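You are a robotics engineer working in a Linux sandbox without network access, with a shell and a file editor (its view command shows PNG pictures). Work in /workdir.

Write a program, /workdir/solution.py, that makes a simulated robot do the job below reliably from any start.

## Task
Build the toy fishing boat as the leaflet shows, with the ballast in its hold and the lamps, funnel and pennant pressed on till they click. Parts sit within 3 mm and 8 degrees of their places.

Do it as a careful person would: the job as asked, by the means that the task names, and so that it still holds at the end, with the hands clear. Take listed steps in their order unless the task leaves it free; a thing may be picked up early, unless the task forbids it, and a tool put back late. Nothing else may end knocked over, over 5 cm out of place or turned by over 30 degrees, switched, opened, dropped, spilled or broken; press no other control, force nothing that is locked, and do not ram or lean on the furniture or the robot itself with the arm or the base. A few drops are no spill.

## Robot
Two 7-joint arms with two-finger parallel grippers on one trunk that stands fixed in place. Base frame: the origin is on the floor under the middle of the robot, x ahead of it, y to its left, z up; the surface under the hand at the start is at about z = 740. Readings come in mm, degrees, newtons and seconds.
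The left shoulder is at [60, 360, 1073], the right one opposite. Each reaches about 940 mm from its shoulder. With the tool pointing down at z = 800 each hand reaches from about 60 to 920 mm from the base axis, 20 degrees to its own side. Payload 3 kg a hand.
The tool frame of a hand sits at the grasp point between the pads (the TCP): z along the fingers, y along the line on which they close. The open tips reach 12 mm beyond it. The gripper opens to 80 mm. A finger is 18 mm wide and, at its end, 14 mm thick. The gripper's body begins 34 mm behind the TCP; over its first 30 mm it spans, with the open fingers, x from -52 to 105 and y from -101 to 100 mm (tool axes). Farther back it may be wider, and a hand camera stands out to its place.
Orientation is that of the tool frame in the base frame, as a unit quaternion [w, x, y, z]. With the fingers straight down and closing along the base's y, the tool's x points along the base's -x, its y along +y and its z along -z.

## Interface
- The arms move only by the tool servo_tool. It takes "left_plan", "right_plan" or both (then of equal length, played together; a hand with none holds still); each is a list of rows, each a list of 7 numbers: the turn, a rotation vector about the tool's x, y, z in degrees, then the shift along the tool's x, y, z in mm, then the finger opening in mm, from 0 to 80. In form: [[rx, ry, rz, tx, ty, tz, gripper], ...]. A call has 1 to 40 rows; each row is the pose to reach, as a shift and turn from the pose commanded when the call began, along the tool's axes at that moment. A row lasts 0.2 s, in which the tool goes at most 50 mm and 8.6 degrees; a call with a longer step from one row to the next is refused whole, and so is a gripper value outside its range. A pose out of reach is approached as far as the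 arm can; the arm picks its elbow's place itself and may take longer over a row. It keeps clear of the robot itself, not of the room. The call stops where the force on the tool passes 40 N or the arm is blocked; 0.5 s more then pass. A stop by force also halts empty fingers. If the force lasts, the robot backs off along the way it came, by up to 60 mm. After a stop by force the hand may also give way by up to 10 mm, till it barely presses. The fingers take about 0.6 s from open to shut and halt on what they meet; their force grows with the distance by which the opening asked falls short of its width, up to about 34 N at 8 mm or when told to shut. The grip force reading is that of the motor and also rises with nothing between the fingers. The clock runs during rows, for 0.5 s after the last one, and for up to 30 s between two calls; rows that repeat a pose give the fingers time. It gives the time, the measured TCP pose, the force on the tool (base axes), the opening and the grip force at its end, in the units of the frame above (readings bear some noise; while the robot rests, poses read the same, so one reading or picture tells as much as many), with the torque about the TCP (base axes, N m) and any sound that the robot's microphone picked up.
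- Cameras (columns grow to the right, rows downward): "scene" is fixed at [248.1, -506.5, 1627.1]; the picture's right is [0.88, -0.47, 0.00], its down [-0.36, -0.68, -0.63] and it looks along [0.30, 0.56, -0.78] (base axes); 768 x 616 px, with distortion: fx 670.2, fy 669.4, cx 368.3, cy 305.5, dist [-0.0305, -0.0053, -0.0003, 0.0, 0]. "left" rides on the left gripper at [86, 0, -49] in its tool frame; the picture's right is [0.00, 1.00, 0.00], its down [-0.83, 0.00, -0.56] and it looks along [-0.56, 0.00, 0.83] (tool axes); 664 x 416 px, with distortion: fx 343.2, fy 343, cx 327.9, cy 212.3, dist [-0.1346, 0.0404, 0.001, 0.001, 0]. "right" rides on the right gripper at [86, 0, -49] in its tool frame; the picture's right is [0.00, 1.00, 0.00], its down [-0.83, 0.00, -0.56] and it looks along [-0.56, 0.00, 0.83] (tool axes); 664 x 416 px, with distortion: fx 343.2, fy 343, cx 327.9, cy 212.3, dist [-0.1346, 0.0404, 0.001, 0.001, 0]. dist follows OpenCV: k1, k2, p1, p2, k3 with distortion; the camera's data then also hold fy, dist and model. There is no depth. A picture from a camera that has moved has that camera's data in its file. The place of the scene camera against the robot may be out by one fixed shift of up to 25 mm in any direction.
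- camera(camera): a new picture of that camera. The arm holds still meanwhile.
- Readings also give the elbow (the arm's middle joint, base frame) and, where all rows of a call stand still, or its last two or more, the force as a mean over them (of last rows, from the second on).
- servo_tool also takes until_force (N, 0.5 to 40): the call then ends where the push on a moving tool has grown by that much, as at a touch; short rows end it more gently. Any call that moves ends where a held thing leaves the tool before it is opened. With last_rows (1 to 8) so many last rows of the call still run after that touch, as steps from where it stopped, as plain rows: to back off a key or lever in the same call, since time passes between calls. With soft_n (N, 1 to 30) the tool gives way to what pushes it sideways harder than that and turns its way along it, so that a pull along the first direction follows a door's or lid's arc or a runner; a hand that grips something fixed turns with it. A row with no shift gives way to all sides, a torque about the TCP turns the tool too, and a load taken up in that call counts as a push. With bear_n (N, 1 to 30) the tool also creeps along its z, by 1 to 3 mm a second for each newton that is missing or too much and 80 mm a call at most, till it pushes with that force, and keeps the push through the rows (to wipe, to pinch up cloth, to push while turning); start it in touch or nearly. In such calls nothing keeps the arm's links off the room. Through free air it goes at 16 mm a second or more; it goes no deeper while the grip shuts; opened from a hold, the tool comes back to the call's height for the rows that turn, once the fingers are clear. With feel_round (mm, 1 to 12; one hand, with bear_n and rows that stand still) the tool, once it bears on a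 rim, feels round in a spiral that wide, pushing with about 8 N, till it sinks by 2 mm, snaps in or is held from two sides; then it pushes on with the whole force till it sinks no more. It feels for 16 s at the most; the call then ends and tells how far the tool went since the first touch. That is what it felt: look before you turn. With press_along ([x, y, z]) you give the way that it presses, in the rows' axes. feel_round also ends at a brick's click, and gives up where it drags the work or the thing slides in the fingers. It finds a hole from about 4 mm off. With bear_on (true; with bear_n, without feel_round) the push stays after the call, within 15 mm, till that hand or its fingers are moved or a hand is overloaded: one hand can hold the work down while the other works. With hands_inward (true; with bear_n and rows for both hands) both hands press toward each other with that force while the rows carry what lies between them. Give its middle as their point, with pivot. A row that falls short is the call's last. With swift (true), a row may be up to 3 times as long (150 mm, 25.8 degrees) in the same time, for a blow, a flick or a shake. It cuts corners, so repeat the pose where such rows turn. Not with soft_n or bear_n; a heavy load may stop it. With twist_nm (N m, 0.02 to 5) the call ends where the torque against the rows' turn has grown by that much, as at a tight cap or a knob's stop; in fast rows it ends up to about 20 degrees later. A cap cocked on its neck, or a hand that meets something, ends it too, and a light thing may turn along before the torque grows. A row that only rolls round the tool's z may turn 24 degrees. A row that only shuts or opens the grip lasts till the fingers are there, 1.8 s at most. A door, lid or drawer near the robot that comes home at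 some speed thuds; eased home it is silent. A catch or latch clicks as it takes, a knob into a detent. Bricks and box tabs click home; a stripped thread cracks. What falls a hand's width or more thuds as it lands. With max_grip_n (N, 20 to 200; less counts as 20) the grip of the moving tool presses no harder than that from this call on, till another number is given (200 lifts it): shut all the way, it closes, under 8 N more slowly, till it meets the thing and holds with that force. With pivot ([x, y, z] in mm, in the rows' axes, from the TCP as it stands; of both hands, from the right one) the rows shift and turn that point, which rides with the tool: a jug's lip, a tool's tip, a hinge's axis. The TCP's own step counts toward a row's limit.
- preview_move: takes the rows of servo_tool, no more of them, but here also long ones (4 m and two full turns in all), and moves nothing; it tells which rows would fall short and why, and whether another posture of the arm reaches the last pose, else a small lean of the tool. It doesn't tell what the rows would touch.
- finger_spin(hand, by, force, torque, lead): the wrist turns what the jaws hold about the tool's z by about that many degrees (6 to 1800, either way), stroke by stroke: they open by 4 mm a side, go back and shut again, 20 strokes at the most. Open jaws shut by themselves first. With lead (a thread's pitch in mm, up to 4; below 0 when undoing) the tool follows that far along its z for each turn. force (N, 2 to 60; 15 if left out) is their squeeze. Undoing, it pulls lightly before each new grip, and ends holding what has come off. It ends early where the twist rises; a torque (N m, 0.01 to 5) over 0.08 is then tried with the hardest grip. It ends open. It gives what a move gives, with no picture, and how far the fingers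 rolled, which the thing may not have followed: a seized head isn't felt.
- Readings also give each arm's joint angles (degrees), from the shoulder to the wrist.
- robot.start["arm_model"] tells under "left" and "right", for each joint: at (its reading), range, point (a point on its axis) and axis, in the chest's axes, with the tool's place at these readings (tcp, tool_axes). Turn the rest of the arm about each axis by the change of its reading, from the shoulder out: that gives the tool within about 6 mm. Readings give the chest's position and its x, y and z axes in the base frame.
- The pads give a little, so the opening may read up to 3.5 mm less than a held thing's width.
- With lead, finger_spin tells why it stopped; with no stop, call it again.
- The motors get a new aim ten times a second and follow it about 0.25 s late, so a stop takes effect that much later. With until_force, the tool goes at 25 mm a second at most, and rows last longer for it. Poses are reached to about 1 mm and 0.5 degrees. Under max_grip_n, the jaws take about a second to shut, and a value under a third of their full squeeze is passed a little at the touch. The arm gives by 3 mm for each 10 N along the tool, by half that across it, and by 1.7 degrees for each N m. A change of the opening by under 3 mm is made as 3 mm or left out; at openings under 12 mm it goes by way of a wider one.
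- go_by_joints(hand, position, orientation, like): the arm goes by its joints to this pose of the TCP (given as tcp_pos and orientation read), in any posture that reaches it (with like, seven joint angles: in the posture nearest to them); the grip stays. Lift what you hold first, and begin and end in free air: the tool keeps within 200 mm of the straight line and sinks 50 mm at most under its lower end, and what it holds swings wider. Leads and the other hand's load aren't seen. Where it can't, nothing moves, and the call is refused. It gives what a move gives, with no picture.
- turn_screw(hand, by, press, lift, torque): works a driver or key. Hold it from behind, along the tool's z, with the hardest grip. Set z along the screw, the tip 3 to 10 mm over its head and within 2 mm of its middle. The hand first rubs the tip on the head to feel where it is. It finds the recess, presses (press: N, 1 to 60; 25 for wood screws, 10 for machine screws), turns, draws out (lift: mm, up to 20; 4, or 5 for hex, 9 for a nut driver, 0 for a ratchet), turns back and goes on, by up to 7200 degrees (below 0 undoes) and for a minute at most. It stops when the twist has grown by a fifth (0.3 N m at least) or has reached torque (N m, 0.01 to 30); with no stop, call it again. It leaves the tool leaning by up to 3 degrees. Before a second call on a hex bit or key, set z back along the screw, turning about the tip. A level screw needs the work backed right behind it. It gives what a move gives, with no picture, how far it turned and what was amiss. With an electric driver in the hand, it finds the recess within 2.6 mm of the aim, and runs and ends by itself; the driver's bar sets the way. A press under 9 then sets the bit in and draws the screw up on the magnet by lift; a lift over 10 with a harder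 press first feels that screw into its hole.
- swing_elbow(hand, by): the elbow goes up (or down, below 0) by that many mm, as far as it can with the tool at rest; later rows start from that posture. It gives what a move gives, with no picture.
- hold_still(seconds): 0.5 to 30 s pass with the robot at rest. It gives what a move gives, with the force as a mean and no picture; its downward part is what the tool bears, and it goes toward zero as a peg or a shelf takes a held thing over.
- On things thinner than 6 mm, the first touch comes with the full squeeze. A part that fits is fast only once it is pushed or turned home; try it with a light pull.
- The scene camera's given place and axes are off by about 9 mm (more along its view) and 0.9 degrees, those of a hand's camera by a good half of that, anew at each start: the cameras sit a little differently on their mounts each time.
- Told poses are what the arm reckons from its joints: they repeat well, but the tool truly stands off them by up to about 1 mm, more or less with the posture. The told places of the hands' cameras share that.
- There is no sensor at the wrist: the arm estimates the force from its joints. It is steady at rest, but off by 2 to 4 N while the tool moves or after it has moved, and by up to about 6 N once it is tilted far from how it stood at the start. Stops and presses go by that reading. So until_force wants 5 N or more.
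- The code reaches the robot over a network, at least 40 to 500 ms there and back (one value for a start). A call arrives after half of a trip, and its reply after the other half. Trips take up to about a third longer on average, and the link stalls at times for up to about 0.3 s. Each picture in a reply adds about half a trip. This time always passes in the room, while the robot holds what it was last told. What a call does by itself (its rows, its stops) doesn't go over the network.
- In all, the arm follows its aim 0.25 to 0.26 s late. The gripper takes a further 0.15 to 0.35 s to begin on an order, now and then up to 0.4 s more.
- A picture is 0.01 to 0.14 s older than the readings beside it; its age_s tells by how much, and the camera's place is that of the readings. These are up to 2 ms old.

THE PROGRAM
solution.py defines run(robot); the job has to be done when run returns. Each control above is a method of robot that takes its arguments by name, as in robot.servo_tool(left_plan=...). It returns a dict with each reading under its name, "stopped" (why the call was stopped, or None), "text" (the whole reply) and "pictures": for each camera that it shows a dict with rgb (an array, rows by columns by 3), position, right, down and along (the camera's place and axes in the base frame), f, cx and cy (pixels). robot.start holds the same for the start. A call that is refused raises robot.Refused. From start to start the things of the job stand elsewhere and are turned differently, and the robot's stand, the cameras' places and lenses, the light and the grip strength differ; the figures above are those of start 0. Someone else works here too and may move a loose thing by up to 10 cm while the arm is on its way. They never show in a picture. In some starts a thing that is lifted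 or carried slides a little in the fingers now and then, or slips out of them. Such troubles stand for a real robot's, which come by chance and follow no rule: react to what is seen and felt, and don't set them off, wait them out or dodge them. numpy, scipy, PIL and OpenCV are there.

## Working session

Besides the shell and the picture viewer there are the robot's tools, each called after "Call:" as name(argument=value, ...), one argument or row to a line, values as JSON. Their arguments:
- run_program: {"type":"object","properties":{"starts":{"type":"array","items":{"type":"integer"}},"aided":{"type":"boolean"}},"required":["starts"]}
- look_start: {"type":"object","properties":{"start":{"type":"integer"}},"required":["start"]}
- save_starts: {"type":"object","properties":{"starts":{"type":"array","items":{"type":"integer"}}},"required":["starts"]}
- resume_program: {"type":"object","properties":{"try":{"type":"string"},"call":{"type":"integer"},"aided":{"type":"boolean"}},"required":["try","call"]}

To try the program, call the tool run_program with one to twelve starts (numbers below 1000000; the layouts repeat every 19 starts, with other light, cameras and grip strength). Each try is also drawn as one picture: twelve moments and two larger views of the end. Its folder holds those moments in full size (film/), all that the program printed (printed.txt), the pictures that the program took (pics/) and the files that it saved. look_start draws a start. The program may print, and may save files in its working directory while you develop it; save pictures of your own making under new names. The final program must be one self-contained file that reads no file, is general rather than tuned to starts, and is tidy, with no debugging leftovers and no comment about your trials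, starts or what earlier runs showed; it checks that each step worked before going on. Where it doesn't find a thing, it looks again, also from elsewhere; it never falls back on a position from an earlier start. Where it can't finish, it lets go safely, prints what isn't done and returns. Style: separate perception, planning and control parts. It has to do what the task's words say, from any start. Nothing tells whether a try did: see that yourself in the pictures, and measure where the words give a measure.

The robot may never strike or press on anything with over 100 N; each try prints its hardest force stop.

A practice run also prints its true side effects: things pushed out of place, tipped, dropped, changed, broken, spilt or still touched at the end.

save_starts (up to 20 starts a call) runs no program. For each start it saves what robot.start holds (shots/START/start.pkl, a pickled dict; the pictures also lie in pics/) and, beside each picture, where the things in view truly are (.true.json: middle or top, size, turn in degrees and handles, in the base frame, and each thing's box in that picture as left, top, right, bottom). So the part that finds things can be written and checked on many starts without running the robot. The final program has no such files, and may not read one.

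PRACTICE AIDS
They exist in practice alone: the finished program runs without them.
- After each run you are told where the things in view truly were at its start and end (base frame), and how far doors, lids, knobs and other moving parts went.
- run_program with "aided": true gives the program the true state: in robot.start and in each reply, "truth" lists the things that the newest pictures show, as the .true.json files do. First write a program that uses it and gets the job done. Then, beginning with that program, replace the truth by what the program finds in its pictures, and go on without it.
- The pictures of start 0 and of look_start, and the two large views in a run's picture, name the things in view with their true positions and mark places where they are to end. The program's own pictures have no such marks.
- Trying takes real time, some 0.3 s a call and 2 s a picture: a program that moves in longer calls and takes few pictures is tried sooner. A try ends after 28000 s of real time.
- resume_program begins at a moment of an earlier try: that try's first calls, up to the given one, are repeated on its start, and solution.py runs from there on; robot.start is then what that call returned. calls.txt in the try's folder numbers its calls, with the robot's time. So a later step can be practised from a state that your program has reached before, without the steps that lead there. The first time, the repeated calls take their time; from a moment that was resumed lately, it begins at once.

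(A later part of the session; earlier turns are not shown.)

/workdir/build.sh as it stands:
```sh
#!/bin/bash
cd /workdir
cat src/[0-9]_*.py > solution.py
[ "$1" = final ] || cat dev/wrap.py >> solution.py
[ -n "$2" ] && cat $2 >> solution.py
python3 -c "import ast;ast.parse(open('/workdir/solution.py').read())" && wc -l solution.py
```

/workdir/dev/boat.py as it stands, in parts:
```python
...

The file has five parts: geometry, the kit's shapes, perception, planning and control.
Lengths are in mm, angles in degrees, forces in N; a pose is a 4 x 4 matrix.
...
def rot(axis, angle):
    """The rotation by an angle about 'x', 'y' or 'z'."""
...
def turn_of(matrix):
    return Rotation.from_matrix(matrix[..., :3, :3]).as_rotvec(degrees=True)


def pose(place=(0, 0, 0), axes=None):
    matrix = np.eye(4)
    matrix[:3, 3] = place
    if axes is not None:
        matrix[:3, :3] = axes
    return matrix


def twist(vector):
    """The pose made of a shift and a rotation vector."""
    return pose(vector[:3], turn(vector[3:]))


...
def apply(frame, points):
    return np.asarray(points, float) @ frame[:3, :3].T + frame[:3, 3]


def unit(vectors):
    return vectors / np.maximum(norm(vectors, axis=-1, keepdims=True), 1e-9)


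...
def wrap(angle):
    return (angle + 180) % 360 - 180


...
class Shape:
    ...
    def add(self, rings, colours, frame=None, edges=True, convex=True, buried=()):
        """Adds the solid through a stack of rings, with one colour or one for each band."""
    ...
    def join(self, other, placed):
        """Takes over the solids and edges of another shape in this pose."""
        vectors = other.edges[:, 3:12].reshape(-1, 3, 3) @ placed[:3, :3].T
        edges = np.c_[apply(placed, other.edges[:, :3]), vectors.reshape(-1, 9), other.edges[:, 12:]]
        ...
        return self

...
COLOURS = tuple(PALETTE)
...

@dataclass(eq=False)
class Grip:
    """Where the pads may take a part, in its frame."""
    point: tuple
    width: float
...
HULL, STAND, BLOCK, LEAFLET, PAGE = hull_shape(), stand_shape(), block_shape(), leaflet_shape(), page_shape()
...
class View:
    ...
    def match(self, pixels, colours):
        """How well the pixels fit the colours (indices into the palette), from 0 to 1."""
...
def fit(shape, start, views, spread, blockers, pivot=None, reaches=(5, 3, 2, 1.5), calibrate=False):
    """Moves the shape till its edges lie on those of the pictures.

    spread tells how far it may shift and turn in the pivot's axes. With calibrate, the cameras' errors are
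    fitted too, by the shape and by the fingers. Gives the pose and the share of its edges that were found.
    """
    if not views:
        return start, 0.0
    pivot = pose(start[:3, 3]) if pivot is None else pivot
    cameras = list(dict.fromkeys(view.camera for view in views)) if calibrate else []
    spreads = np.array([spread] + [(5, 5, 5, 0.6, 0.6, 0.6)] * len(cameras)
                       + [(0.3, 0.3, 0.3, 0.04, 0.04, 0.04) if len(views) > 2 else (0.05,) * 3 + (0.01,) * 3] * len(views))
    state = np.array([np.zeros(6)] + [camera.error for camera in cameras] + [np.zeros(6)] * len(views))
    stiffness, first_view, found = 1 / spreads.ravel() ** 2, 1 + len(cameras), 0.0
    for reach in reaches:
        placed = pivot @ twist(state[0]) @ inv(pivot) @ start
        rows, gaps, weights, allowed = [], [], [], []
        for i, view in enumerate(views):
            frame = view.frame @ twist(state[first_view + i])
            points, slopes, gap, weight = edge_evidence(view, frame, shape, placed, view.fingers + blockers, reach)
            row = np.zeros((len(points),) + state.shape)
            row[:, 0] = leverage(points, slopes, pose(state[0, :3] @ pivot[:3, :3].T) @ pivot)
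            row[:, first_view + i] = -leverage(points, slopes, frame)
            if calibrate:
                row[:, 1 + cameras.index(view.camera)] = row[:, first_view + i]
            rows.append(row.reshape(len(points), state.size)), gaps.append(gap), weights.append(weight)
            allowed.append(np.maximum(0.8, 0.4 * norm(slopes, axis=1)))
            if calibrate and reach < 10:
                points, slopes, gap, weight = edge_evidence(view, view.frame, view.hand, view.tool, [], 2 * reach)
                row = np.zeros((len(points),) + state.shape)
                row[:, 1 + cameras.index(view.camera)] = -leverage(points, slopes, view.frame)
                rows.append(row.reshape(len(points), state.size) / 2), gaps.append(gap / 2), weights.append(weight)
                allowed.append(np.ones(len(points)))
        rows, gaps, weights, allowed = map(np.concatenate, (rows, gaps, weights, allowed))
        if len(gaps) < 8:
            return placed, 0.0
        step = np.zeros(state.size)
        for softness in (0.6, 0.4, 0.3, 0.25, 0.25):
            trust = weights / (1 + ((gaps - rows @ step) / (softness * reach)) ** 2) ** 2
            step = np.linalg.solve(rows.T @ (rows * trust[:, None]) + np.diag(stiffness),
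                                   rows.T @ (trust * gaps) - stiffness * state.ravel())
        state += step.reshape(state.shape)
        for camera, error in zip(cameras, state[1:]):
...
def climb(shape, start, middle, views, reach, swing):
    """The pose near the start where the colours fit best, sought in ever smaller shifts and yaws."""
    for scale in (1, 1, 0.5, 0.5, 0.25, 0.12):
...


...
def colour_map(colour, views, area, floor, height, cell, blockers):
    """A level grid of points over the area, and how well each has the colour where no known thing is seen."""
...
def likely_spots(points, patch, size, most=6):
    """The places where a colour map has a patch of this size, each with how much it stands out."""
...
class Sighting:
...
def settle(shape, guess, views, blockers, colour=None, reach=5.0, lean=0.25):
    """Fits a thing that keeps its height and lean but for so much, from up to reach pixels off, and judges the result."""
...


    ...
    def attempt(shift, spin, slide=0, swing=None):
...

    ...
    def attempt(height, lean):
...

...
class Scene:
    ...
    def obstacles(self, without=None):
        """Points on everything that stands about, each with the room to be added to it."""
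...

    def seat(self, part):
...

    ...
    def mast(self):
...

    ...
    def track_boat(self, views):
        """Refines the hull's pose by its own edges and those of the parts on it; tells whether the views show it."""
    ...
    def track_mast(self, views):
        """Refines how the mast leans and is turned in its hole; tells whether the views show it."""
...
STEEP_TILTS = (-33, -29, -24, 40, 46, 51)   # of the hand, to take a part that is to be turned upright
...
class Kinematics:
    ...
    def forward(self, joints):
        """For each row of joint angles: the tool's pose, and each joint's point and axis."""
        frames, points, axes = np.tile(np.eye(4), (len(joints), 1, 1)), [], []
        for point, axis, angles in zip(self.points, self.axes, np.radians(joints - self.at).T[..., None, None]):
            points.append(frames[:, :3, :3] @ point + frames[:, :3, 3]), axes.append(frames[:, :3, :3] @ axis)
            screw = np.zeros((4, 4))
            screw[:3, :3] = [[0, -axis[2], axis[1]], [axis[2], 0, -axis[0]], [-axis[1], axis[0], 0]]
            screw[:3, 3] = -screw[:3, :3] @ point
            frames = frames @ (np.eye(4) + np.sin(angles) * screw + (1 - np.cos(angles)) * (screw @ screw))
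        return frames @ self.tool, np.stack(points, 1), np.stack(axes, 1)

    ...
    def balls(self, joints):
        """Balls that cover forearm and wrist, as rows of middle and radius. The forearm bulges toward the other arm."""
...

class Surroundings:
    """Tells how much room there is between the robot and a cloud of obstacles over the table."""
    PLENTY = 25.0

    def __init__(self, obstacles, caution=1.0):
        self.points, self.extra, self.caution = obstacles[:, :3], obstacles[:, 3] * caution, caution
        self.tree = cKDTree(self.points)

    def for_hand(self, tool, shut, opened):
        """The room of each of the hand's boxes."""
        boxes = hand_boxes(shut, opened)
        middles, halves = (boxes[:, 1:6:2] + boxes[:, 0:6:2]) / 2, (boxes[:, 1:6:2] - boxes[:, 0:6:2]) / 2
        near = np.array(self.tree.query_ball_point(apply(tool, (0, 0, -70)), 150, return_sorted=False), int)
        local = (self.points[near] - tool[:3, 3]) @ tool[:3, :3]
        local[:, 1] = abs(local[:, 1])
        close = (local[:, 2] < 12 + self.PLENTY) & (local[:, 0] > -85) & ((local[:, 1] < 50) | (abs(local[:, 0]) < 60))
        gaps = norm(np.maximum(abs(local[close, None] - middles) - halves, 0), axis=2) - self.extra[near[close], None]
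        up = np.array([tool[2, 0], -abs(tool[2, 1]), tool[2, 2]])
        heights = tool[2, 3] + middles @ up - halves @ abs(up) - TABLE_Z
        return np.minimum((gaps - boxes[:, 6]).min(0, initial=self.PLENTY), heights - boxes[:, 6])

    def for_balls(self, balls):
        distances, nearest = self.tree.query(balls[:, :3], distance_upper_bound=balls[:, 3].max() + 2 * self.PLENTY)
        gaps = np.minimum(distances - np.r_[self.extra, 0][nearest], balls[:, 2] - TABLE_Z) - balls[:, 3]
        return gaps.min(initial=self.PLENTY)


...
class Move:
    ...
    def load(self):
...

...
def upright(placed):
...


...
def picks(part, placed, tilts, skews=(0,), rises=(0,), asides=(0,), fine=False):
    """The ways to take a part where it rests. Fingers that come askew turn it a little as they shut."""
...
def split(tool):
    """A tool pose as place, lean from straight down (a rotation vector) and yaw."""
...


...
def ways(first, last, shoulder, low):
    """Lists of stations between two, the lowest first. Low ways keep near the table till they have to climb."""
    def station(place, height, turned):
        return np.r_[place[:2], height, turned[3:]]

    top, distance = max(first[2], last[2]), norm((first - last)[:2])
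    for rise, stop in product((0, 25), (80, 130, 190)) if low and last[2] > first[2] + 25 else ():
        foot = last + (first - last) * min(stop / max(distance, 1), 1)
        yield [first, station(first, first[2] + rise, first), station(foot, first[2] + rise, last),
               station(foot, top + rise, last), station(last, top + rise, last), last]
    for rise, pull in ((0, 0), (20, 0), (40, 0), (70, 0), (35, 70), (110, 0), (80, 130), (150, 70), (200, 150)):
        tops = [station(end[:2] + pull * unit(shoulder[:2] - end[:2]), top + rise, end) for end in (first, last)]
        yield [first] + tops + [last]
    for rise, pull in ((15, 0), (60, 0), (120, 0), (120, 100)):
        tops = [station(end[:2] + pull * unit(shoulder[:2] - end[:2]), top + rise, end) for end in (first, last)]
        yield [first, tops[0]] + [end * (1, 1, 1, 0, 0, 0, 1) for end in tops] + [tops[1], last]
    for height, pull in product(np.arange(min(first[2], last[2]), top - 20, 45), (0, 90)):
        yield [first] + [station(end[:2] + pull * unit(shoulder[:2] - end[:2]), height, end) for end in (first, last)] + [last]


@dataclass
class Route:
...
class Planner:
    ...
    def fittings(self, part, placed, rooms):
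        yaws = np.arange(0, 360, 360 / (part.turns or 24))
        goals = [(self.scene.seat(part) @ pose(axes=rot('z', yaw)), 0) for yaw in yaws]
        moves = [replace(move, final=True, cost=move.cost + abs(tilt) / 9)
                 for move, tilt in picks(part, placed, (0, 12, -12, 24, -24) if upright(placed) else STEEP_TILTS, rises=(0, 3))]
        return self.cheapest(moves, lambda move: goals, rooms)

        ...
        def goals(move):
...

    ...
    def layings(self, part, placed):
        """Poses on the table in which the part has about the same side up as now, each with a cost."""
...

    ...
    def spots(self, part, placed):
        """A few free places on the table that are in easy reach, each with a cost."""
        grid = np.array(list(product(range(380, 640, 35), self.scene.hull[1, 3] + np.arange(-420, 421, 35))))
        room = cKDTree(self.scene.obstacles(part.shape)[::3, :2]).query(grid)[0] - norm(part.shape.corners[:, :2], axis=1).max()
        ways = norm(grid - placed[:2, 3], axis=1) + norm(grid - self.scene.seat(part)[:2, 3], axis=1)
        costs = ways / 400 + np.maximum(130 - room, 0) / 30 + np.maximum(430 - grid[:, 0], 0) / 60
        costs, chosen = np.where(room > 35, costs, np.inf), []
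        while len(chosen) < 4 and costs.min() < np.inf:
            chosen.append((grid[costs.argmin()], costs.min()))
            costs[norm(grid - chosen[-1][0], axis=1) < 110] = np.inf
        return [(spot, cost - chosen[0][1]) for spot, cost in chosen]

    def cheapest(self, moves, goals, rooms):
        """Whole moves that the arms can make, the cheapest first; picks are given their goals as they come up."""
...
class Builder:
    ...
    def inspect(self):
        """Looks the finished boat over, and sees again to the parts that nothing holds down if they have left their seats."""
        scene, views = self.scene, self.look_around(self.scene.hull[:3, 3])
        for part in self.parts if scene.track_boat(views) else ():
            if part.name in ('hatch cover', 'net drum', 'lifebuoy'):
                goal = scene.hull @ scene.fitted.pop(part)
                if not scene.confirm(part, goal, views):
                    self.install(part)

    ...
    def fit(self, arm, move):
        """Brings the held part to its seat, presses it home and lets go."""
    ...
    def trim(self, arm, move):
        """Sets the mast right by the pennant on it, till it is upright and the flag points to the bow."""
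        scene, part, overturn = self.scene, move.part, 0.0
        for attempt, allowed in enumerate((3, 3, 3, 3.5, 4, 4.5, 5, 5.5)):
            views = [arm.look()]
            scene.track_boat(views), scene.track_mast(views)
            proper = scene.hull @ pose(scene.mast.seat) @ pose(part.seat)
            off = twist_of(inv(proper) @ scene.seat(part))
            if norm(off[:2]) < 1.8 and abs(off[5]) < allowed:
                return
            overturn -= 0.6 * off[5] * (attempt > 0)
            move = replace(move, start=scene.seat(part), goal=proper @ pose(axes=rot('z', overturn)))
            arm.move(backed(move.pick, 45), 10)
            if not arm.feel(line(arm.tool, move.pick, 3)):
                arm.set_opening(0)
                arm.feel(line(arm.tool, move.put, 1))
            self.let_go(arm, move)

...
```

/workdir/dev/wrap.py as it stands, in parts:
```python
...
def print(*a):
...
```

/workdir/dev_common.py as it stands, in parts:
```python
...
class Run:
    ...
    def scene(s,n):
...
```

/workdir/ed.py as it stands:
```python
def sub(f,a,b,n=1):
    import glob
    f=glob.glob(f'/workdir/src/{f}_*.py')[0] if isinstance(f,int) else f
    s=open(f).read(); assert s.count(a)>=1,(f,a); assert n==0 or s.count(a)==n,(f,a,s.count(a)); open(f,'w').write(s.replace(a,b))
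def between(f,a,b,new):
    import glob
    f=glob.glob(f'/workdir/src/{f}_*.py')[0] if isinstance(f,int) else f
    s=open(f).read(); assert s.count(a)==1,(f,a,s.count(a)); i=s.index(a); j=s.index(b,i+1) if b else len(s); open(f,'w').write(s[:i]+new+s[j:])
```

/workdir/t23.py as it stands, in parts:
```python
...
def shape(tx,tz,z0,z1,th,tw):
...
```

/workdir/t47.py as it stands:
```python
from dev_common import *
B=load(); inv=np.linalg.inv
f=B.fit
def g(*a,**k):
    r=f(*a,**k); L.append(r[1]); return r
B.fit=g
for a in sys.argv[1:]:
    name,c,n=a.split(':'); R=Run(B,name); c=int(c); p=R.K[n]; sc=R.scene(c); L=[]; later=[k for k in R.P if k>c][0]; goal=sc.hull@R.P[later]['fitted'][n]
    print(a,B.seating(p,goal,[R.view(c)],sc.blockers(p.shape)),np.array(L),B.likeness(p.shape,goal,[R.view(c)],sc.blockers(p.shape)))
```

```bash
cd /workdir; cat src/5_control.py
```

```text
# ======================================================================================
# Control
# ======================================================================================

TOUCH = 7.0     # the force at which a guarded move ends


class Setback(Exception):
    """A step has not worked; its part is to be looked for and tried again."""


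# A reckoning that pictures leave without data counts as a setback, too.
SETBACKS = (Setback, ValueError, IndexError)


def line(start, goal, step):
    """Tool poses along the straight way to a goal."""
    shift, swing = goal[:3, 3] - start[:3, 3], turn_of(goal @ inv(start))
    rows = int(np.ceil(max(norm(shift) / step, norm(swing) / min(7, step), 1)))
    return [pose(start[:3, 3] + share * shift, turn(share * swing) @ start[:3, :3])
            for share in np.arange(1, rows + 1) / rows]


class Arm:
    """One arm, with its gripper and its camera."""
    ROWS = 24

    def __init__(self, robot, side):
        self.robot, self.side, self.camera = robot, side, Camera()
        self.bias = np.zeros(3)     # the tool's place as pictures tell it, less its reading
        self.lag = np.zeros(3)      # the place that it is commanded to, less that where it is
        self.opening = 80.0
        self.held = None            # the move whose part is in the fingers
        self.clicked = False
        self.note(robot.start)

    @property
    def commanded(self):
        return pose(self.lag) @ self.tool

    def note(self, reply, aimed=None):
        w, x, y, z = reply[f'{self.side}_orientation']
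        self.reading = np.array(reply[f'{self.side}_tcp_pos'], float)
        self.tool = pose(self.reading + self.bias, Rotation.from_quat([x, y, z, w]).as_matrix())
        self.joints = np.array(reply[f'{self.side}_joint angles'], float)
        self.width, self.stopped = reply[f'{self.side}_width'], reply.get('stopped')
        short = np.zeros(3) if aimed is None or self.stopped else (aimed - self.tool)[:3, 3]
        self.lag = 0.7 * short * (norm(short) < 2)
        self.clicked |= any(word in row for row in reply.get('text', '').splitlines() if row.startswith('heard')
                            for word in ('snap', 'click'))

    def look(self):
        view = View(self.robot.camera(camera=self.side)['pictures'][self.side], self.camera, self.width)
        self.tool, self.bias = view.tool, view.tool[:3, 3] - self.reading
        return view

    def play(self, path, **options):
        """Takes the tool through the poses; tells whether it got to the last without a stop."""
        poses = [self.commanded] + path + path[-1:]
        for first in range(0, len(poses) - 1, self.ROWS):
            goals = np.array(poses[first + 1:first + 1 + self.ROWS])
            steps = inv(poses[first]) @ goals
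            rows = np.c_[turn_of(steps), steps[:, :3, 3], np.full(len(steps), self.opening)]
            try:
                self.note(self.robot.servo_tool(**{f'{self.side}_plan': rows.tolist()}, **options), goals[-1])
            except self.robot.Refused as refusal:
                raise Setback(f'a move was refused: {refusal}') from None
            if self.held and (self.width < self.held.grip.width - 4.5 or 'left the tool' in (self.stopped or '')):
                raise Setback('it has slipped out of the fingers')
            if not self.stopped and norm(self.tool[:3, 3] - goals[-1, :3, 3]) > 12:
                self.stopped = 'it fell short'
            if self.stopped:
                return False
        return True

    def follow(self, path):
        """Goes along a path that is meant to be free."""
        if not self.play(path):
            raise Setback(f'the {self.side} arm was stopped: {self.stopped}')

    def move(self, goal, step=25.0):
        self.follow(line(self.tool, goal, step))

    def feel(self, path, force=TOUCH):
        """Goes along a path till the tool meets something; tells whether it did."""
        return not self.play(path, until_force=force)

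    def feel_round(self, down):
        """Bears on a rim in this direction, and circles on it till the held part sinks."""
        self.play([self.commanded], bear_n=9, feel_round=3.5, press_along=(down @ self.tool[:3, :3]).tolist())

    def set_opening(self, opening):
        self.opening = float(np.clip(opening, 0, 80))
        self.play([self.commanded])

    def raise_elbow(self):
        try:
            self.note(self.robot.swing_elbow(hand=self.side, by=150))
        except self.robot.Refused as refusal:
            raise Setback(f'the elbow would not rise: {refusal}') from None

    def go_by_joints(self, goal, joints):
        """Goes to a pose high over the table, in the posture nearest to these joint angles."""
        x, y, z, w = Rotation.from_matrix(goal[:3, :3]).as_quat()
        with suppress(self.robot.Refused):
            self.note(self.robot.go_by_joints(hand=self.side, position=goal[:3, 3].tolist(),
                                              orientation=[w, x, y, z], like=joints.tolist()))
```

```bash
cd /workdir; grep -h "confirm net drum" runs/036*/log.txt runs/033*/log.txt | cut -c1-170; python3 - <<'E'
import pickle,glob
for f in sorted(glob.glob('/workdir/runs/036*/pics.pkl')):
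    P=pickle.load(open(f,'rb')); t={}
    for p in P[-3:]: t.update(p['truth'])
    print(f[14:25],{k[:7]:v['tilt'] for k,v in t.items() if v.get('tilt')})
print(t['net drum'])
E
awk 'length>130' src/*.py | wc -l; awk 'length>120' src/*.py | wc -l; python3 -m pyflakes --version; python3 -m pycodestyle --version
```

```text
 226  596.7 confirm net drum True [ 0.17 -0.2  -1.15  0.2  -0.73 -0.09] ERR [-1.51  0.12 -0.19] tilt 9/0 yaw -90.0/90 (0.3s)
 491 1240.2 confirm net drum True [ 0.13  0.02 -0.17  0.37 -1.94 -0.13] ERR [-0.97 -0.25 -0.13] tilt 9/0 yaw -90.0/90 (0.8s)
 166  400.8 confirm net drum True [ 1.65  0.2   0.06 -0.02 -7.42 -0.08] ERR [0.07 0.34 0.57] tilt 9/0 yaw 90.0/-90 (0.4s)
 454 1071.4 confirm net drum True [ 0.45  0.14 -0.17 -0.02 -1.47  0.11] ERR [0.64 0.76 0.21] tilt 9/0 yaw 90.0/-90 (2.1s)
 192  536.5 confirm net drum True [ 0.18  0.07 -0.28  0.22 -2.15 -0.38] ERR [ 1.   -0.52  0.17] tilt 9/0 yaw -90.0/90 (0.4s)
 443 1196.2 confirm net drum True [ 0.19  0.16 -0.71  0.09 -2.29  0.09] ERR [ 1.39 -0.5  -0.07] tilt 9/0 yaw -90.0/90 (0.9s)
 203  539.4 confirm net drum True [ 1.62 -0.49  0.03  0.08 -7.59 -0.38] ERR [-0.86 -0.93 -0.03] tilt 9/0 yaw 90.0/90 (0.4s)
 475 1180.2 confirm net drum True [ 0.51 -0.29 -0.28  0.07 -2.63  0.06] ERR [-0.31 -0.43  0.12] tilt 9/0 yaw 90.0/90 (1.3s)
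 191  494.4 confirm net drum True [ 0.14  0.78 -0.37 -0.24 -1.33  0.39] ERR [-0.04 -0.13  0.33] tilt 9/0 yaw 90.0/-90 (1.1s)
 485 1211.7 confirm net drum True [ 0.28  0.6  -0.38 -0.37 -1.34  0.03] ERR [ 0.03 -0.2   0.1 ] tilt 9/0 yaw 90.0/-90 (0.8s)
 174  474.2 confirm net drum True [-0.16  0.02 -0.87 -0.11 -1.44  0.07] ERR [0.26 1.76 0.09] tilt 9/0 yaw -90.0/90 (0.4s)
 415 1054.4 confirm net drum True [-0.01 -0.14 -0.17  0.11 -2.13 -0.1 ] ERR [-0.06  1.49  0.04] tilt 9/0 yaw -90.0/90 (1.1s)
 187  479.1 confirm net drum True e0.86 off [-0.09 -0.2   0.03  0.12  0.72  0.01] ERR [-0.2   0.67 -0.01] tilt 1/0 yaw 90.0/90 (0.1s)
 184  551.6 confirm net drum True e0.72 off [-0.05 -0.15 -0.21 -0.08  1.28 -0.09] ERR [ 1.15  0.7  -0.28] tilt 9/0 yaw 90.0/-90 (0.1s)
 191  514.5 confirm net drum True e0.79 off [-0.24  0.13 -0.37  0.11 -0.76  0.12] ERR [ 1.08 -0.7   0.13] tilt 6/0 yaw 90.0/-90 (0.0s)
 169  433.3 confirm net drum True e0.80 off [ 0.03 -0.91 -0.39 -0.17  0.2   0.09] ERR [ 0.35 -0.54 -0.41] tilt 0/0 yaw -90.0/90 (0.1s)
 195  618.4 confirm net drum True e0.79 off [ 0.34 -0.09 -0.86  0.31 -0.13  0.32] ERR [-0.3   0.86  0.19] tilt 9/0 yaw 90.0/-90 (0.1s)
 202  559.2 confirm net drum True e0.68 off [-0.   -0.35 -0.11  0.35  0.84  0.26] ERR [ 0.3  -0.6   0.21] tilt 9/0 yaw -89.0/90 (0.1s)
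 190  580.4 confirm net drum True e0.77 off [-0.46 -0.43 -0.4  -0.15 -0.52  0.06] ERR [-0.32  1.59  0.54] tilt 9/0 yaw -90.0/90 (0.1s)
036_start29 {'net dru': 9}
036_start30 {'net dru': 9}
036_start31 {'net dru': 9}
036_start32 {'net dru': 9}
036_start33 {'net dru': 9}
036_start34 {'net dru': 9}
{'name': 'net drum', 'centre': [610.0, 152.0, 814.0], 'size': [30.0, 64.0, 30.0], 'yaw': -90.0, 'tilt': 9, 'foot_top_z': [797.0, 831.0]}
3
29
python3.13: No module named pyflakes
python3.13: No module named pycodestyle
```

```bash
cd /workdir; python3 - <<'E'
import pickle,glob,itertools
for f in sorted(glob.glob('/workdir/runs/0[23]*/pics.pkl')):
    try: P=pickle.load(open(f,'rb'))
    except Exception: continue
    s=[p['truth']['net drum']['tilt'] for p in P if 'net drum' in p.get('truth',{}) and abs(p['truth']['net drum']['centre'][2]-814)<1.5 and 'net drum' in p['fitted']]
    if s: print(f[14:25],[(k,len(list(g))) for k,g in itertools.groupby(s)])
E
```

```text
023_start0/ [(9, 65)]
025_start1/ [(0, 7), (9, 59)]
025_start4/ [(9, 29)]
026_start2/ [(9, 61)]
026_start3/ [(9, 61)]
026_start4/ [(0, 14), (1, 3)]
027_start4/ [(9, 52)]
027_start5/ [(9, 59)]
027_start6/ [(9, 65)]
027_start7/ [(0, 98)]
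030_start10 [(9, 70)]
030_start11 [(9, 67)]
030_start12 [(0, 27), (1, 7), (9, 27)]
030_start7/ [(4, 9), (5, 10), (6, 4), (7, 14), (9, 21)]
030_start8/ [(9, 75)]
030_start9/ [(4, 9), (5, 7), (9, 59)]
031_start13 [(9, 62)]
031_start14 [(9, 59)]
031_start15 [(9, 56)]
031_start16 [(9, 62)]
031_start17 [(9, 62)]
031_start18 [(1, 19), (9, 38)]
031_start19 [(6, 4), (9, 51)]
031_start20 [(9, 55)]
031_start21 [(6, 9), (9, 47)]
031_start22 [(9, 69)]
032_start0/ [(9, 105)]
032_start1/ [(0, 11), (9, 30), (10, 5), (9, 62)]
032_start11 [(45, 85)]
032_start12 [(3, 4), (4, 18), (5, 14), (9, 59)]
033_start22 [(1, 9), (2, 17), (3, 12), (4, 17), (5, 2)]
033_start23 [(9, 52)]
033_start24 [(6, 9), (7, 10), (8, 9), (9, 25)]
033_start25 [(0, 18), (9, 37)]
033_start26 [(9, 55)]
033_start27 [(9, 55)]
033_start28 [(9, 54)]
035_start24 [(9, 74)]
035_start27 [(9, 116)]
035_start3/ [(62, 9), (63, 48)]
035_start37 [(45, 68)]
036_start29 [(9, 67)]
036_start30 [(9, 61)]
036_start31 [(9, 57)]
036_start32 [(9, 58)]
036_start33 [(9, 76)]
036_start34 [(9, 58)]
```

```bash
cd /workdir; cp -r src dev/src_before_tidy; awk 'length>120 {print FILENAME":"FNR": "$0}' src/*.py; python3 - <<'E'
import ast,re,glob,collections
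src=''.join(open(f).read() for f in sorted(glob.glob('/workdir/src/[0-9]_*.py')))
t=ast.parse(src); names=set()
for n in ast.walk(t):
    if isinstance(n,(ast.FunctionDef,ast.ClassDef)): names.add(n.name)
    if isinstance(n,ast.Name) and isinstance(n.ctx,ast.Store): names.add(n.id)
    if isinstance(n,ast.Attribute) and isinstance(n.ctx,ast.Store): names.add(n.attr)
    if isinstance(n,ast.alias): names.add(n.asname or n.name)
c=collections.Counter(re.findall(r'\w+',src))
print([n for n in names if c[n]<2])
for f in ast.walk(t):
    if isinstance(f,ast.FunctionDef):
        loads={n.id for n in ast.walk(f) if isinstance(n,ast.Name) and isinstance(n.ctx,ast.Load)}
        st={n.id for n in ast.walk(f) if isinstance(n,ast.Name) and isinstance(n.ctx,ast.Store)}|{a.arg for a in f.args.args}
        u=st-loads-{'_','self'}
        if u: print(f.name,u)
for k in 'table white black steel paper red orange yellow brass wood brown green teal blue'.split(): print(k,src.count(f"'{k}'"),end='; ')
E
```

```text
src/3_perception.py:64:         local = cv2.GaussianBlur((coarse - usual) * grey, (0, 0), 7) / (cv2.GaussianBlur(grey, (0, 0), 7)[..., None] + 0.05)
src/3_perception.py:74:         hue_margin = np.where(hue_high - hue_low < 360, (hue_high - hue_low) / 2 - abs(wrap(hue - (hue_low + hue_high) / 2)), 99)
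src/3_perception.py:160:                        + [(0.3, 0.3, 0.3, 0.04, 0.04, 0.04) if len(views) > 2 else (0.05,) * 3 + (0.01,) * 3] * len(views))
src/3_perception.py:260:     matches = np.array([view.match(pixels, COLOURS.index(colour)) * shown for view, (pixels, shown) in zip(views, looked)])
src/3_perception.py:301:     """Fits a thing that keeps its height and lean but for so much, from up to reach pixels off, and judges the result."""
src/3_perception.py:316:         for spot, merit in likely_spots(*colour_map(colour, views, area, floor, height, max(3, size / 12), blockers), size):
src/3_perception.py:321:                 guesses.append((merit * gains.max(), poses.reshape(-1, 4, 4)[gains.argmax()], spot, middle, size, alike, near))
src/3_perception.py:329:             here.append(settle(shape, pose(spot - apply(climbed, middle)) @ climbed, near, blockers, colour, 8 + size / 5))
src/3_perception.py:371:     starts = [climb(PAGE, poses[i, gains[i].argmax()], np.zeros(3), views, 12, 2) for i in np.argsort(-gains.max(1))[:3]]
src/3_perception.py:417:     guesses = [(0, ways[0]), (part.lead, ways[0])] + [(3.5, 7 * way) for way in ways] + [(0.6 * part.lead, 30 * way) for way in ways]
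src/3_perception.py:575:         placed, found = max((fit(rig, self.hull @ pose(mast.seat, rot('z', spin)), views, (0.3, 0.3, 0.1, 2, 2, len(spins) - 0.99),
src/3_perception.py:583:         """Notes a part as fitted if the views show it on its seat, turned about as the goal is. The boat may have slid."""
src/4_planning.py:10: FOREARM = ((0, -5, 58), (0, 40, 62), (0, 82, 60), (55, 90, 45), (110, 80, 45), (160, 55, 52), (210, 15, 64), (260, 0, 64),
src/4_planning.py:40:         error = np.c_[(goals[:, :3, 3] - tools[:, :3, 3]) / 5, turn_of(goals[:, :3, :3] @ tools[:, :3, :3].swapaxes(1, 2))]
src/4_planning.py:50:         return np.where(room.min(1) > 0, (np.maximum(1 - room / [20, 15, 20, 25, 30, 15, 25], 0) ** 2).sum(1) * 4, np.inf)
src/4_planning.py:87:     return np.array([(-9, 9, a, b + 14, 7, 12, 0.6), (-9, 9, a, b + 14, -8, 7, 0.8), (-9, 9, a + 2, b + 20, -18, -8, 1.2),
src/4_planning.py:89:                      (-22, 22, -1, 101, -105, -62, 3), (-32, 32, -1, 92, -147, -105, 5), (-52, -19, -1, 17, -80, -45, 3),
src/4_planning.py:259:         yield [first] + [station(end[:2] + pull * unit(shoulder[:2] - end[:2]), height, end) for end in (first, last)] + [last]
src/4_planning.py:304:         return [tool for tilts, yaws in (((25, 10, -5), (0, -60, 60)), ((0, 15, -15), (-70, -110, -40)), ((0, 15, -15), (70, 110, 40)))
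src/4_planning.py:310:         return [tool for tool, strain in zip(tools, strains) if strain < most_strain and room.for_hand(tool, 0, 80).min() > 15]
src/4_planning.py:372:                  for move, tilt in picks(part, placed, (0, 12, -12, 24, -24) if upright(placed) else STEEP_TILTS, rises=(0, 3))]
src/4_planning.py:385:                     for (tilt, cost), (spot, detour), yaw in product(tilts, spots, range(0, 360, 30)) if -34 < tilt < 53]
src/4_planning.py:387:         return self.cheapest([move for move, _ in picks(part, placed, STEEP_TILTS) if abs(move.hold[1, 2]) < 0.2], goals, rooms)
src/4_planning.py:408:         moves = [replace(move, goal=goal, cost=cost, final=False) for goal, cost in self.layings(move.part, tool @ move.hold)]
src/4_planning.py:414:         room = cKDTree(self.scene.obstacles(part.shape)[::3, :2]).query(grid)[0] - norm(part.shape.corners[:, :2], axis=1).max()
src/4_planning.py:432:                     for move, postures, strain in zip(own, joints.reshape(-1, 3, 7), strains.reshape(-1, 3) @ (0.6, 0.15, 0.25)):
src/4_planning.py:462:         least = np.r_[room.for_hand(passed[0], width, opened), room.for_balls(self.kinematics[move.side].balls(postures))]
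src/6_job.py:97:         """Looks the finished boat over, and sees again to the parts that nothing holds down if they have left their seats."""
src/6_job.py:175:         """Looks at the part on the way down to it; gives the move as it now has to be, or None if it needs a new plan."""
['run']
table 4; white 11; black 8; steel 3; paper 3; red 6; orange 4; yellow 3; brass 6; wood 10; brown 5; green 5; teal 3; blue 2; 
```

```bash
cd /workdir; python3 - <<'E'
from ed import *
sub(1,"The file has five parts: geometry, the kit's shapes, perception, planning and control.","The file's parts: geometry, the kit's shapes, perception, planning, control, and the job that joins them.")
sub(3,"""        local = cv2.GaussianBlur((coarse - usual) * grey, (0, 0), 7) / (cv2.GaussianBlur(grey, (0, 0), 7)[..., None] + 0.05)
""","""        share = cv2.GaussianBlur(grey, (0, 0), 7)[..., None]
        local = cv2.GaussianBlur((coarse - usual) * grey, (0, 0), 7) / (share + 0.05)
""")
sub(3,"""        hue_margin = np.where(hue_high - hue_low < 360, (hue_high - hue_low) / 2 - abs(wrap(hue - (hue_low + hue_high) / 2)), 99)
""","""        hue_span = hue_high - hue_low
        hue_margin = np.where(hue_span < 360, hue_span / 2 - abs(wrap(hue - (hue_low + hue_high) / 2)), 99)
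""")
sub(3,"""    spreads = np.array([spread] + [(5, 5, 5, 0.6, 0.6, 0.6)] * len(cameras)
                       + [(0.3, 0.3, 0.3, 0.04, 0.04, 0.04) if len(views) > 2 else (0.05,) * 3 + (0.01,) * 3] * len(views))
""","""    view_spread = np.repeat((0.3, 0.04) if len(views) > 2 else (0.05, 0.01), 3)
    spreads = np.array([spread] + [np.repeat((5, 0.6), 3)] * len(cameras) + [view_spread] * len(views))
""")
sub(3,"""    matches = np.array([view.match(pixels, COLOURS.index(colour)) * shown for view, (pixels, shown) in zip(views, looked)])
""","""    matches = np.array([view.match(pixels, COLOURS.index(colour)) * shown
                        for view, (pixels, shown) in zip(views, looked)])
""")
sub(3,"Fits a thing that keeps its height and lean but for so much, from up to reach pixels off, and judges the result.","Fits a thing that keeps its height and lean but for so much, from up to reach pixels off; judges the fit.")
sub(3,"""        for spot, merit in likely_spots(*colour_map(colour, views, area, floor, height, max(3, size / 12), blockers), size):
""","""        grid, matches = colour_map(colour, views, area, floor, height, max(3, size / 12), blockers)
        for spot, merit in likely_spots(grid, matches, size):
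""")
sub(3,"""                guesses.append((merit * gains.max(), poses.reshape(-1, 4, 4)[gains.argmax()], spot, middle, size, alike, near))
""","""                start = poses.reshape(-1, 4, 4)[gains.argmax()]
                guesses.append((merit * gains.max(), start, spot, middle, size, alike, near))
""")
sub(3,"""            here.append(settle(shape, pose(spot - apply(climbed, middle)) @ climbed, near, blockers, colour, 8 + size / 5))
""","""            on_spot = pose(spot - apply(climbed, middle)) @ climbed
            here.append(settle(shape, on_spot, near, blockers, colour, 8 + size / 5))
""")
sub(3,"""    starts = [climb(PAGE, poses[i, gains[i].argmax()], np.zeros(3), views, 12, 2) for i in np.argsort(-gains.max(1))[:3]]
""","""    starts = [climb(PAGE, poses[i, gains[i].argmax()], np.zeros(3), views, 12, 2)
              for i in np.argsort(-gains.max(1))[:3]]
""")
sub(3,"""    guesses = [(0, ways[0]), (part.lead, ways[0])] + [(3.5, 7 * way) for way in ways] + [(0.6 * part.lead, 30 * way) for way in ways]
    edges, seen = max((attempt(*guess) for guess in guesses), key=itemgetter(0))
""","""    seated, perched = (0, np.zeros(3)), (part.lead, np.zeros(3))
    cocked = [(height, lean * way) for height, lean in ((3.5, 7), (0.6 * part.lead, 30)) for way in ways]
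    edges, seen = max((attempt(*guess) for guess in (seated, perched, *cocked)), key=itemgetter(0))
""")
sub(3,"""        placed, found = max((fit(rig, self.hull @ pose(mast.seat, rot('z', spin)), views, (0.3, 0.3, 0.1, 2, 2, len(spins) - 0.99),
                                 solids, reaches=(16, 10, 6, 4, 2.5, 1.5)) for spin in spins), key=itemgetter(1))
""","""        spread = (0.3, 0.3, 0.1, 2, 2, len(spins) - 0.99)
        placed, found = max((fit(rig, self.hull @ pose(mast.seat, rot('z', spin)), views, spread, solids,
                                 reaches=(16, 10, 6, 4, 2.5, 1.5)) for spin in spins), key=itemgetter(1))
""")
sub(3,"Notes a part as fitted if the views show it on its seat, turned about as the goal is. The boat may have slid.","Notes a part as fitted if the views show it on its seat, turned as the goal is. The boat may have slid.")
sub(4,"""(160, 55, 52), (210, 15, 64), (260, 0, 64),
           (320, 0, 64), (380, 0, 64))""","""(160, 55, 52), (210, 15, 64),
           (260, 0, 64), (320, 0, 64), (380, 0, 64))""")
sub(4,"""        error = np.c_[(goals[:, :3, 3] - tools[:, :3, 3]) / 5, turn_of(goals[:, :3, :3] @ tools[:, :3, :3].swapaxes(1, 2))]
""","""        swing = turn_of(goals[:, :3, :3] @ tools[:, :3, :3].swapaxes(1, 2))
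        error = np.c_[(goals[:, :3, 3] - tools[:, :3, 3]) / 5, swing]
""")
sub(4,"""        return np.where(room.min(1) > 0, (np.maximum(1 - room / [20, 15, 20, 25, 30, 15, 25], 0) ** 2).sum(1) * 4, np.inf)
""","""        nearness = np.maximum(1 - room / [20, 15, 20, 25, 30, 15, 25], 0)
        return np.where(room.min(1) > 0, 4 * (nearness ** 2).sum(1), np.inf)
""")
between(4,"    return np.array([(-9, 9, a, b + 14, 7, 12, 0.6)","\n\nclass Surroundings","""    fingers = [(-9, 9, a, b + 14, 7, 12, 0.6), (-9, 9, a, b + 14, -8, 7, 0.8), (-9, 9, a + 2, b + 20, -18, -8, 1.2),
               (-10, 10, a + 8, b + 26, -34, -18, 1.5)]
    body = [(-19, 19, -1, 101, -62, -34, 2.5), (-22, 22, -1, 101, -105, -62, 3), (-32, 32, -1, 92, -147, -105, 5),
            (-52, -19, -1, 17, -80, -45, 3)]
    camera = [(20, 82, -1, 6, -95, -66, 4), (73, 96, -1, 15, -80, -48.5, 3), (96, 106, -1, 15, -74, -59, 4)]
    return np.array(fingers + body + camera)
""")
between(4,"    def station(place, height, turned):","\n\n@dataclass\nclass Route",'''    def station(place, height, turned):
        return np.r_[place[:2], height, turned[3:]]

    def over_ends(height, pull):
        return [station(end[:2] + pull * unit(shoulder[:2] - end[:2]), height, end) for end in (first, last)]

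    top, distance = max(first[2], last[2]), norm((first - last)[:2])
    for rise, stop in product((0, 25), (80, 130, 190)) if low and last[2] > first[2] + 25 else ():
        foot = last + (first - last) * min(stop / max(distance, 1), 1)
        yield [first, station(first, first[2] + rise, first), station(foot, first[2] + rise, last),
               station(foot, top + rise, last), station(last, top + rise, last), last]
    for rise, pull in ((0, 0), (20, 0), (40, 0), (70, 0), (35, 70), (110, 0), (80, 130), (150, 70), (200, 150)):
        yield [first, *over_ends(top + rise, pull), last]
    for rise, pull in ((15, 0), (60, 0), (120, 0), (120, 100)):
        tops = over_ends(top + rise, pull)
        yield [first, tops[0], *(end * (1, 1, 1, 0, 0, 0, 1) for end in tops), tops[1], last]
    for height, pull in product(np.arange(min(first[2], last[2]), top - 20, 45), (0, 90)):
        yield [first, *over_ends(height, pull), last]
''')
sub(4,"""        return [tool for tilts, yaws in (((25, 10, -5), (0, -60, 60)), ((0, 15, -15), (-70, -110, -40)), ((0, 15, -15), (70, 110, 40)))
""","""        angles = (((25, 10, -5), (0, -60, 60)), ((0, 15, -15), (-70, -110, -40)), ((0, 15, -15), (70, 110, 40)))
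        return [tool for tilts, yaws in angles
""")
sub(4,"""        return [tool for tool, strain in zip(tools, strains) if strain < most_strain and room.for_hand(tool, 0, 80).min() > 15]
""","""        return [tool for tool, strain in zip(tools, strains)
                if strain < most_strain and room.for_hand(tool, 0, 80).min() > 15]
""")
sub(4,"""        moves = [replace(move, final=True, cost=move.cost + abs(tilt) / 9)
                 for move, tilt in picks(part, placed, (0, 12, -12, 24, -24) if upright(placed) else STEEP_TILTS, rises=(0, 3))]
""","""        takes = picks(part, placed, (0, 12, -12, 24, -24) if upright(placed) else STEEP_TILTS, rises=(0, 3))
        moves = [replace(move, final=True, cost=move.cost + abs(tilt) / 9) for move, tilt in takes]
""")
sub(4,"""                    for (tilt, cost), (spot, detour), yaw in product(tilts, spots, range(0, 360, 30)) if -34 < tilt < 53]

        return self.cheapest([move for move, _ in picks(part, placed, STEEP_TILTS) if abs(move.hold[1, 2]) < 0.2], goals, rooms)
""","""                    for (tilt, cost), (spot, detour), yaw in product(tilts, spots, range(0, 360, 30))
                    if -34 < tilt < 53]

        moves = [move for move, _ in picks(part, placed, STEEP_TILTS) if abs(move.hold[1, 2]) < 0.2]
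        return self.cheapest(moves, goals, rooms)
""")
sub(4,"""        moves = [replace(move, goal=goal, cost=cost, final=False) for goal, cost in self.layings(move.part, tool @ move.hold)]
""","""        moves = [replace(move, goal=goal, cost=cost, final=False)
                 for goal, cost in self.layings(move.part, tool @ move.hold)]
""")
sub(4,"""        room = cKDTree(self.scene.obstacles(part.shape)[::3, :2]).query(grid)[0] - norm(part.shape.corners[:, :2], axis=1).max()
""","""        radius = norm(part.shape.corners[:, :2], axis=1).max()
        room = cKDTree(self.scene.obstacles(part.shape)[::3, :2]).query(grid)[0] - radius
""")
sub(4,"""        ways = norm(grid - placed[:2, 3], axis=1) + norm(grid - self.scene.seat(part)[:2, 3], axis=1)
        costs = ways / 400""","""        journey = norm(grid - placed[:2, 3], axis=1) + norm(grid - self.scene.seat(part)[:2, 3], axis=1)
        costs = journey / 400""")
sub(4,"""                    for move, postures, strain in zip(own, joints.reshape(-1, 3, 7), strains.reshape(-1, 3) @ (0.6, 0.15, 0.25)):
""","""                    strains = strains.reshape(-1, 3) @ (0.6, 0.15, 0.25)
                    for move, postures, strain in zip(own, joints.reshape(-1, 3, 7), strains):
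""")
sub(4,"""        least = np.r_[room.for_hand(passed[0], width, opened), room.for_balls(self.kinematics[move.side].balls(postures))]
        least[-1] -= 8 * room.caution
""","""        for_arm = room.for_balls(self.kinematics[move.side].balls(postures)) - 8 * room.caution
        least = np.r_[room.for_hand(passed[0], width, opened), for_arm]
""")
sub(6,"Looks the finished boat over, and sees again to the parts that nothing holds down if they have left their seats.","Looks the finished boat over, and refits those of the unfastened parts that have left their seats.")
sub(6,"Looks at the part on the way down to it; gives the move as it now has to be, or None if it needs a new plan.","Looks at the part on the way down; gives the move as it now has to be, or None if it needs a new plan.")
sub(6,"            scene.track_boat(views), scene.track_mast(views)\n","            scene.track_boat(views)\n            scene.track_mast(views)\n")
sub(4,"""            points.append(frames[:, :3, :3] @ point + frames[:, :3, 3]), axes.append(frames[:, :3, :3] @ axis)
""","""            points.append(frames[:, :3, :3] @ point + frames[:, :3, 3])
            axes.append(frames[:, :3, :3] @ axis)
""")
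sub(3,"""            rows.append(row.reshape(len(points), state.size)), gaps.append(gap), weights.append(weight)
            allowed.append(np.maximum(0.8, 0.4 * norm(slopes, axis=1)))
""","""            allowance = np.maximum(0.8, 0.4 * norm(slopes, axis=1))
            terms.append((row.reshape(len(points), state.size), gap, weight, allowance))
""")
sub(3,"""                rows.append(row.reshape(len(points), state.size) / 2), gaps.append(gap / 2), weights.append(weight)
                allowed.append(np.ones(len(points)))
        rows, gaps, weights, allowed = map(np.concatenate, (rows, gaps, weights, allowed))
""","""                terms.append((row.reshape(len(points), state.size) / 2, gap / 2, weight, np.ones(len(points))))
        rows, gaps, weights, allowed = map(np.concatenate, zip(*terms))
""")
sub(3,"""        placed = pivot @ twist(state[0]) @ inv(pivot) @ start
        rows, gaps, weights, allowed = [], [], [], []
""","""        placed, terms = pivot @ twist(state[0]) @ inv(pivot) @ start, []
""")
E
awk 'length>120 {print FILENAME":"FNR": "$0}' src/*.py; ./build.sh; python3 t32.py 036_start33; python3 t47.py 035_start27:235:lifebuoy; cat t24.py
```

```text
2150 solution.py
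036_start33 18 [] 41s
035_start27:235:lifebuoy None [0.58 0.25 0.21 0.59 0.32 0.26 0.23 0.33 0.73 0.37 0.34 0.39] (np.float64(0.5188151488190448), np.float64(217.04036701915913))
# replay next_move at a picture of a run
from dev_common import *
B=load(); R=Run(B,sys.argv[1]); c=max(k for k in R.P if k<=int(sys.argv[2])); sc=R.scene(c); st=int(sys.argv[1].split('start')[1])%19
s0=pickle.load(open(f'shots/{st}/start.pkl','rb')); chest=B.pose(s0['chest position'],np.array(s0['chest axes']).T)
pl=B.Planner({s:B.Kinematics(s0['arm_model'][s],chest) for s in B.SIDES},sc); p=R.K[sys.argv[3]]
def yt(T): return f"{T[:3,3].round()} y{B.heading(-T[:3,0]):.0f} t{np.degrees(np.arcsin(T[2,0])):.0f}"
f=pl.route
def route(side,a,q,b,*x,**k):
    t=time.time(); r=f(side,a,q,b,*x,**k); print(' ',yt(b),r and (len(r.path),round(r.room),r.within_limits,r.elbow_up,pl.kinematics[side].follow(r.path,q)[:,5].min().round()),f'{time.time()-t:.1f}s'); return r
pl.route=route; m=pl.next_move(p); print(m.side,m.cost,yt(m.pick),yt(m.put))
```

```bash
cd /workdir; grep -l Traceback runs/03*/log.txt; python3 t24.py 036_start33 368 "roof lamp" | tail -3
```

```text
  [625. 397. 860.] y90 t-0 (24, 18, np.True_, np.True_, np.float64(35.0)) 0.1s
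  [610.  41. 904.] y-30 t-0 (23, 11, np.True_, np.True_, np.float64(28.0)) 1.5s
left 5.271361635654774 [628. 399. 756.] y-24 t46 [632. 401. 758.] y-150 t-32
```

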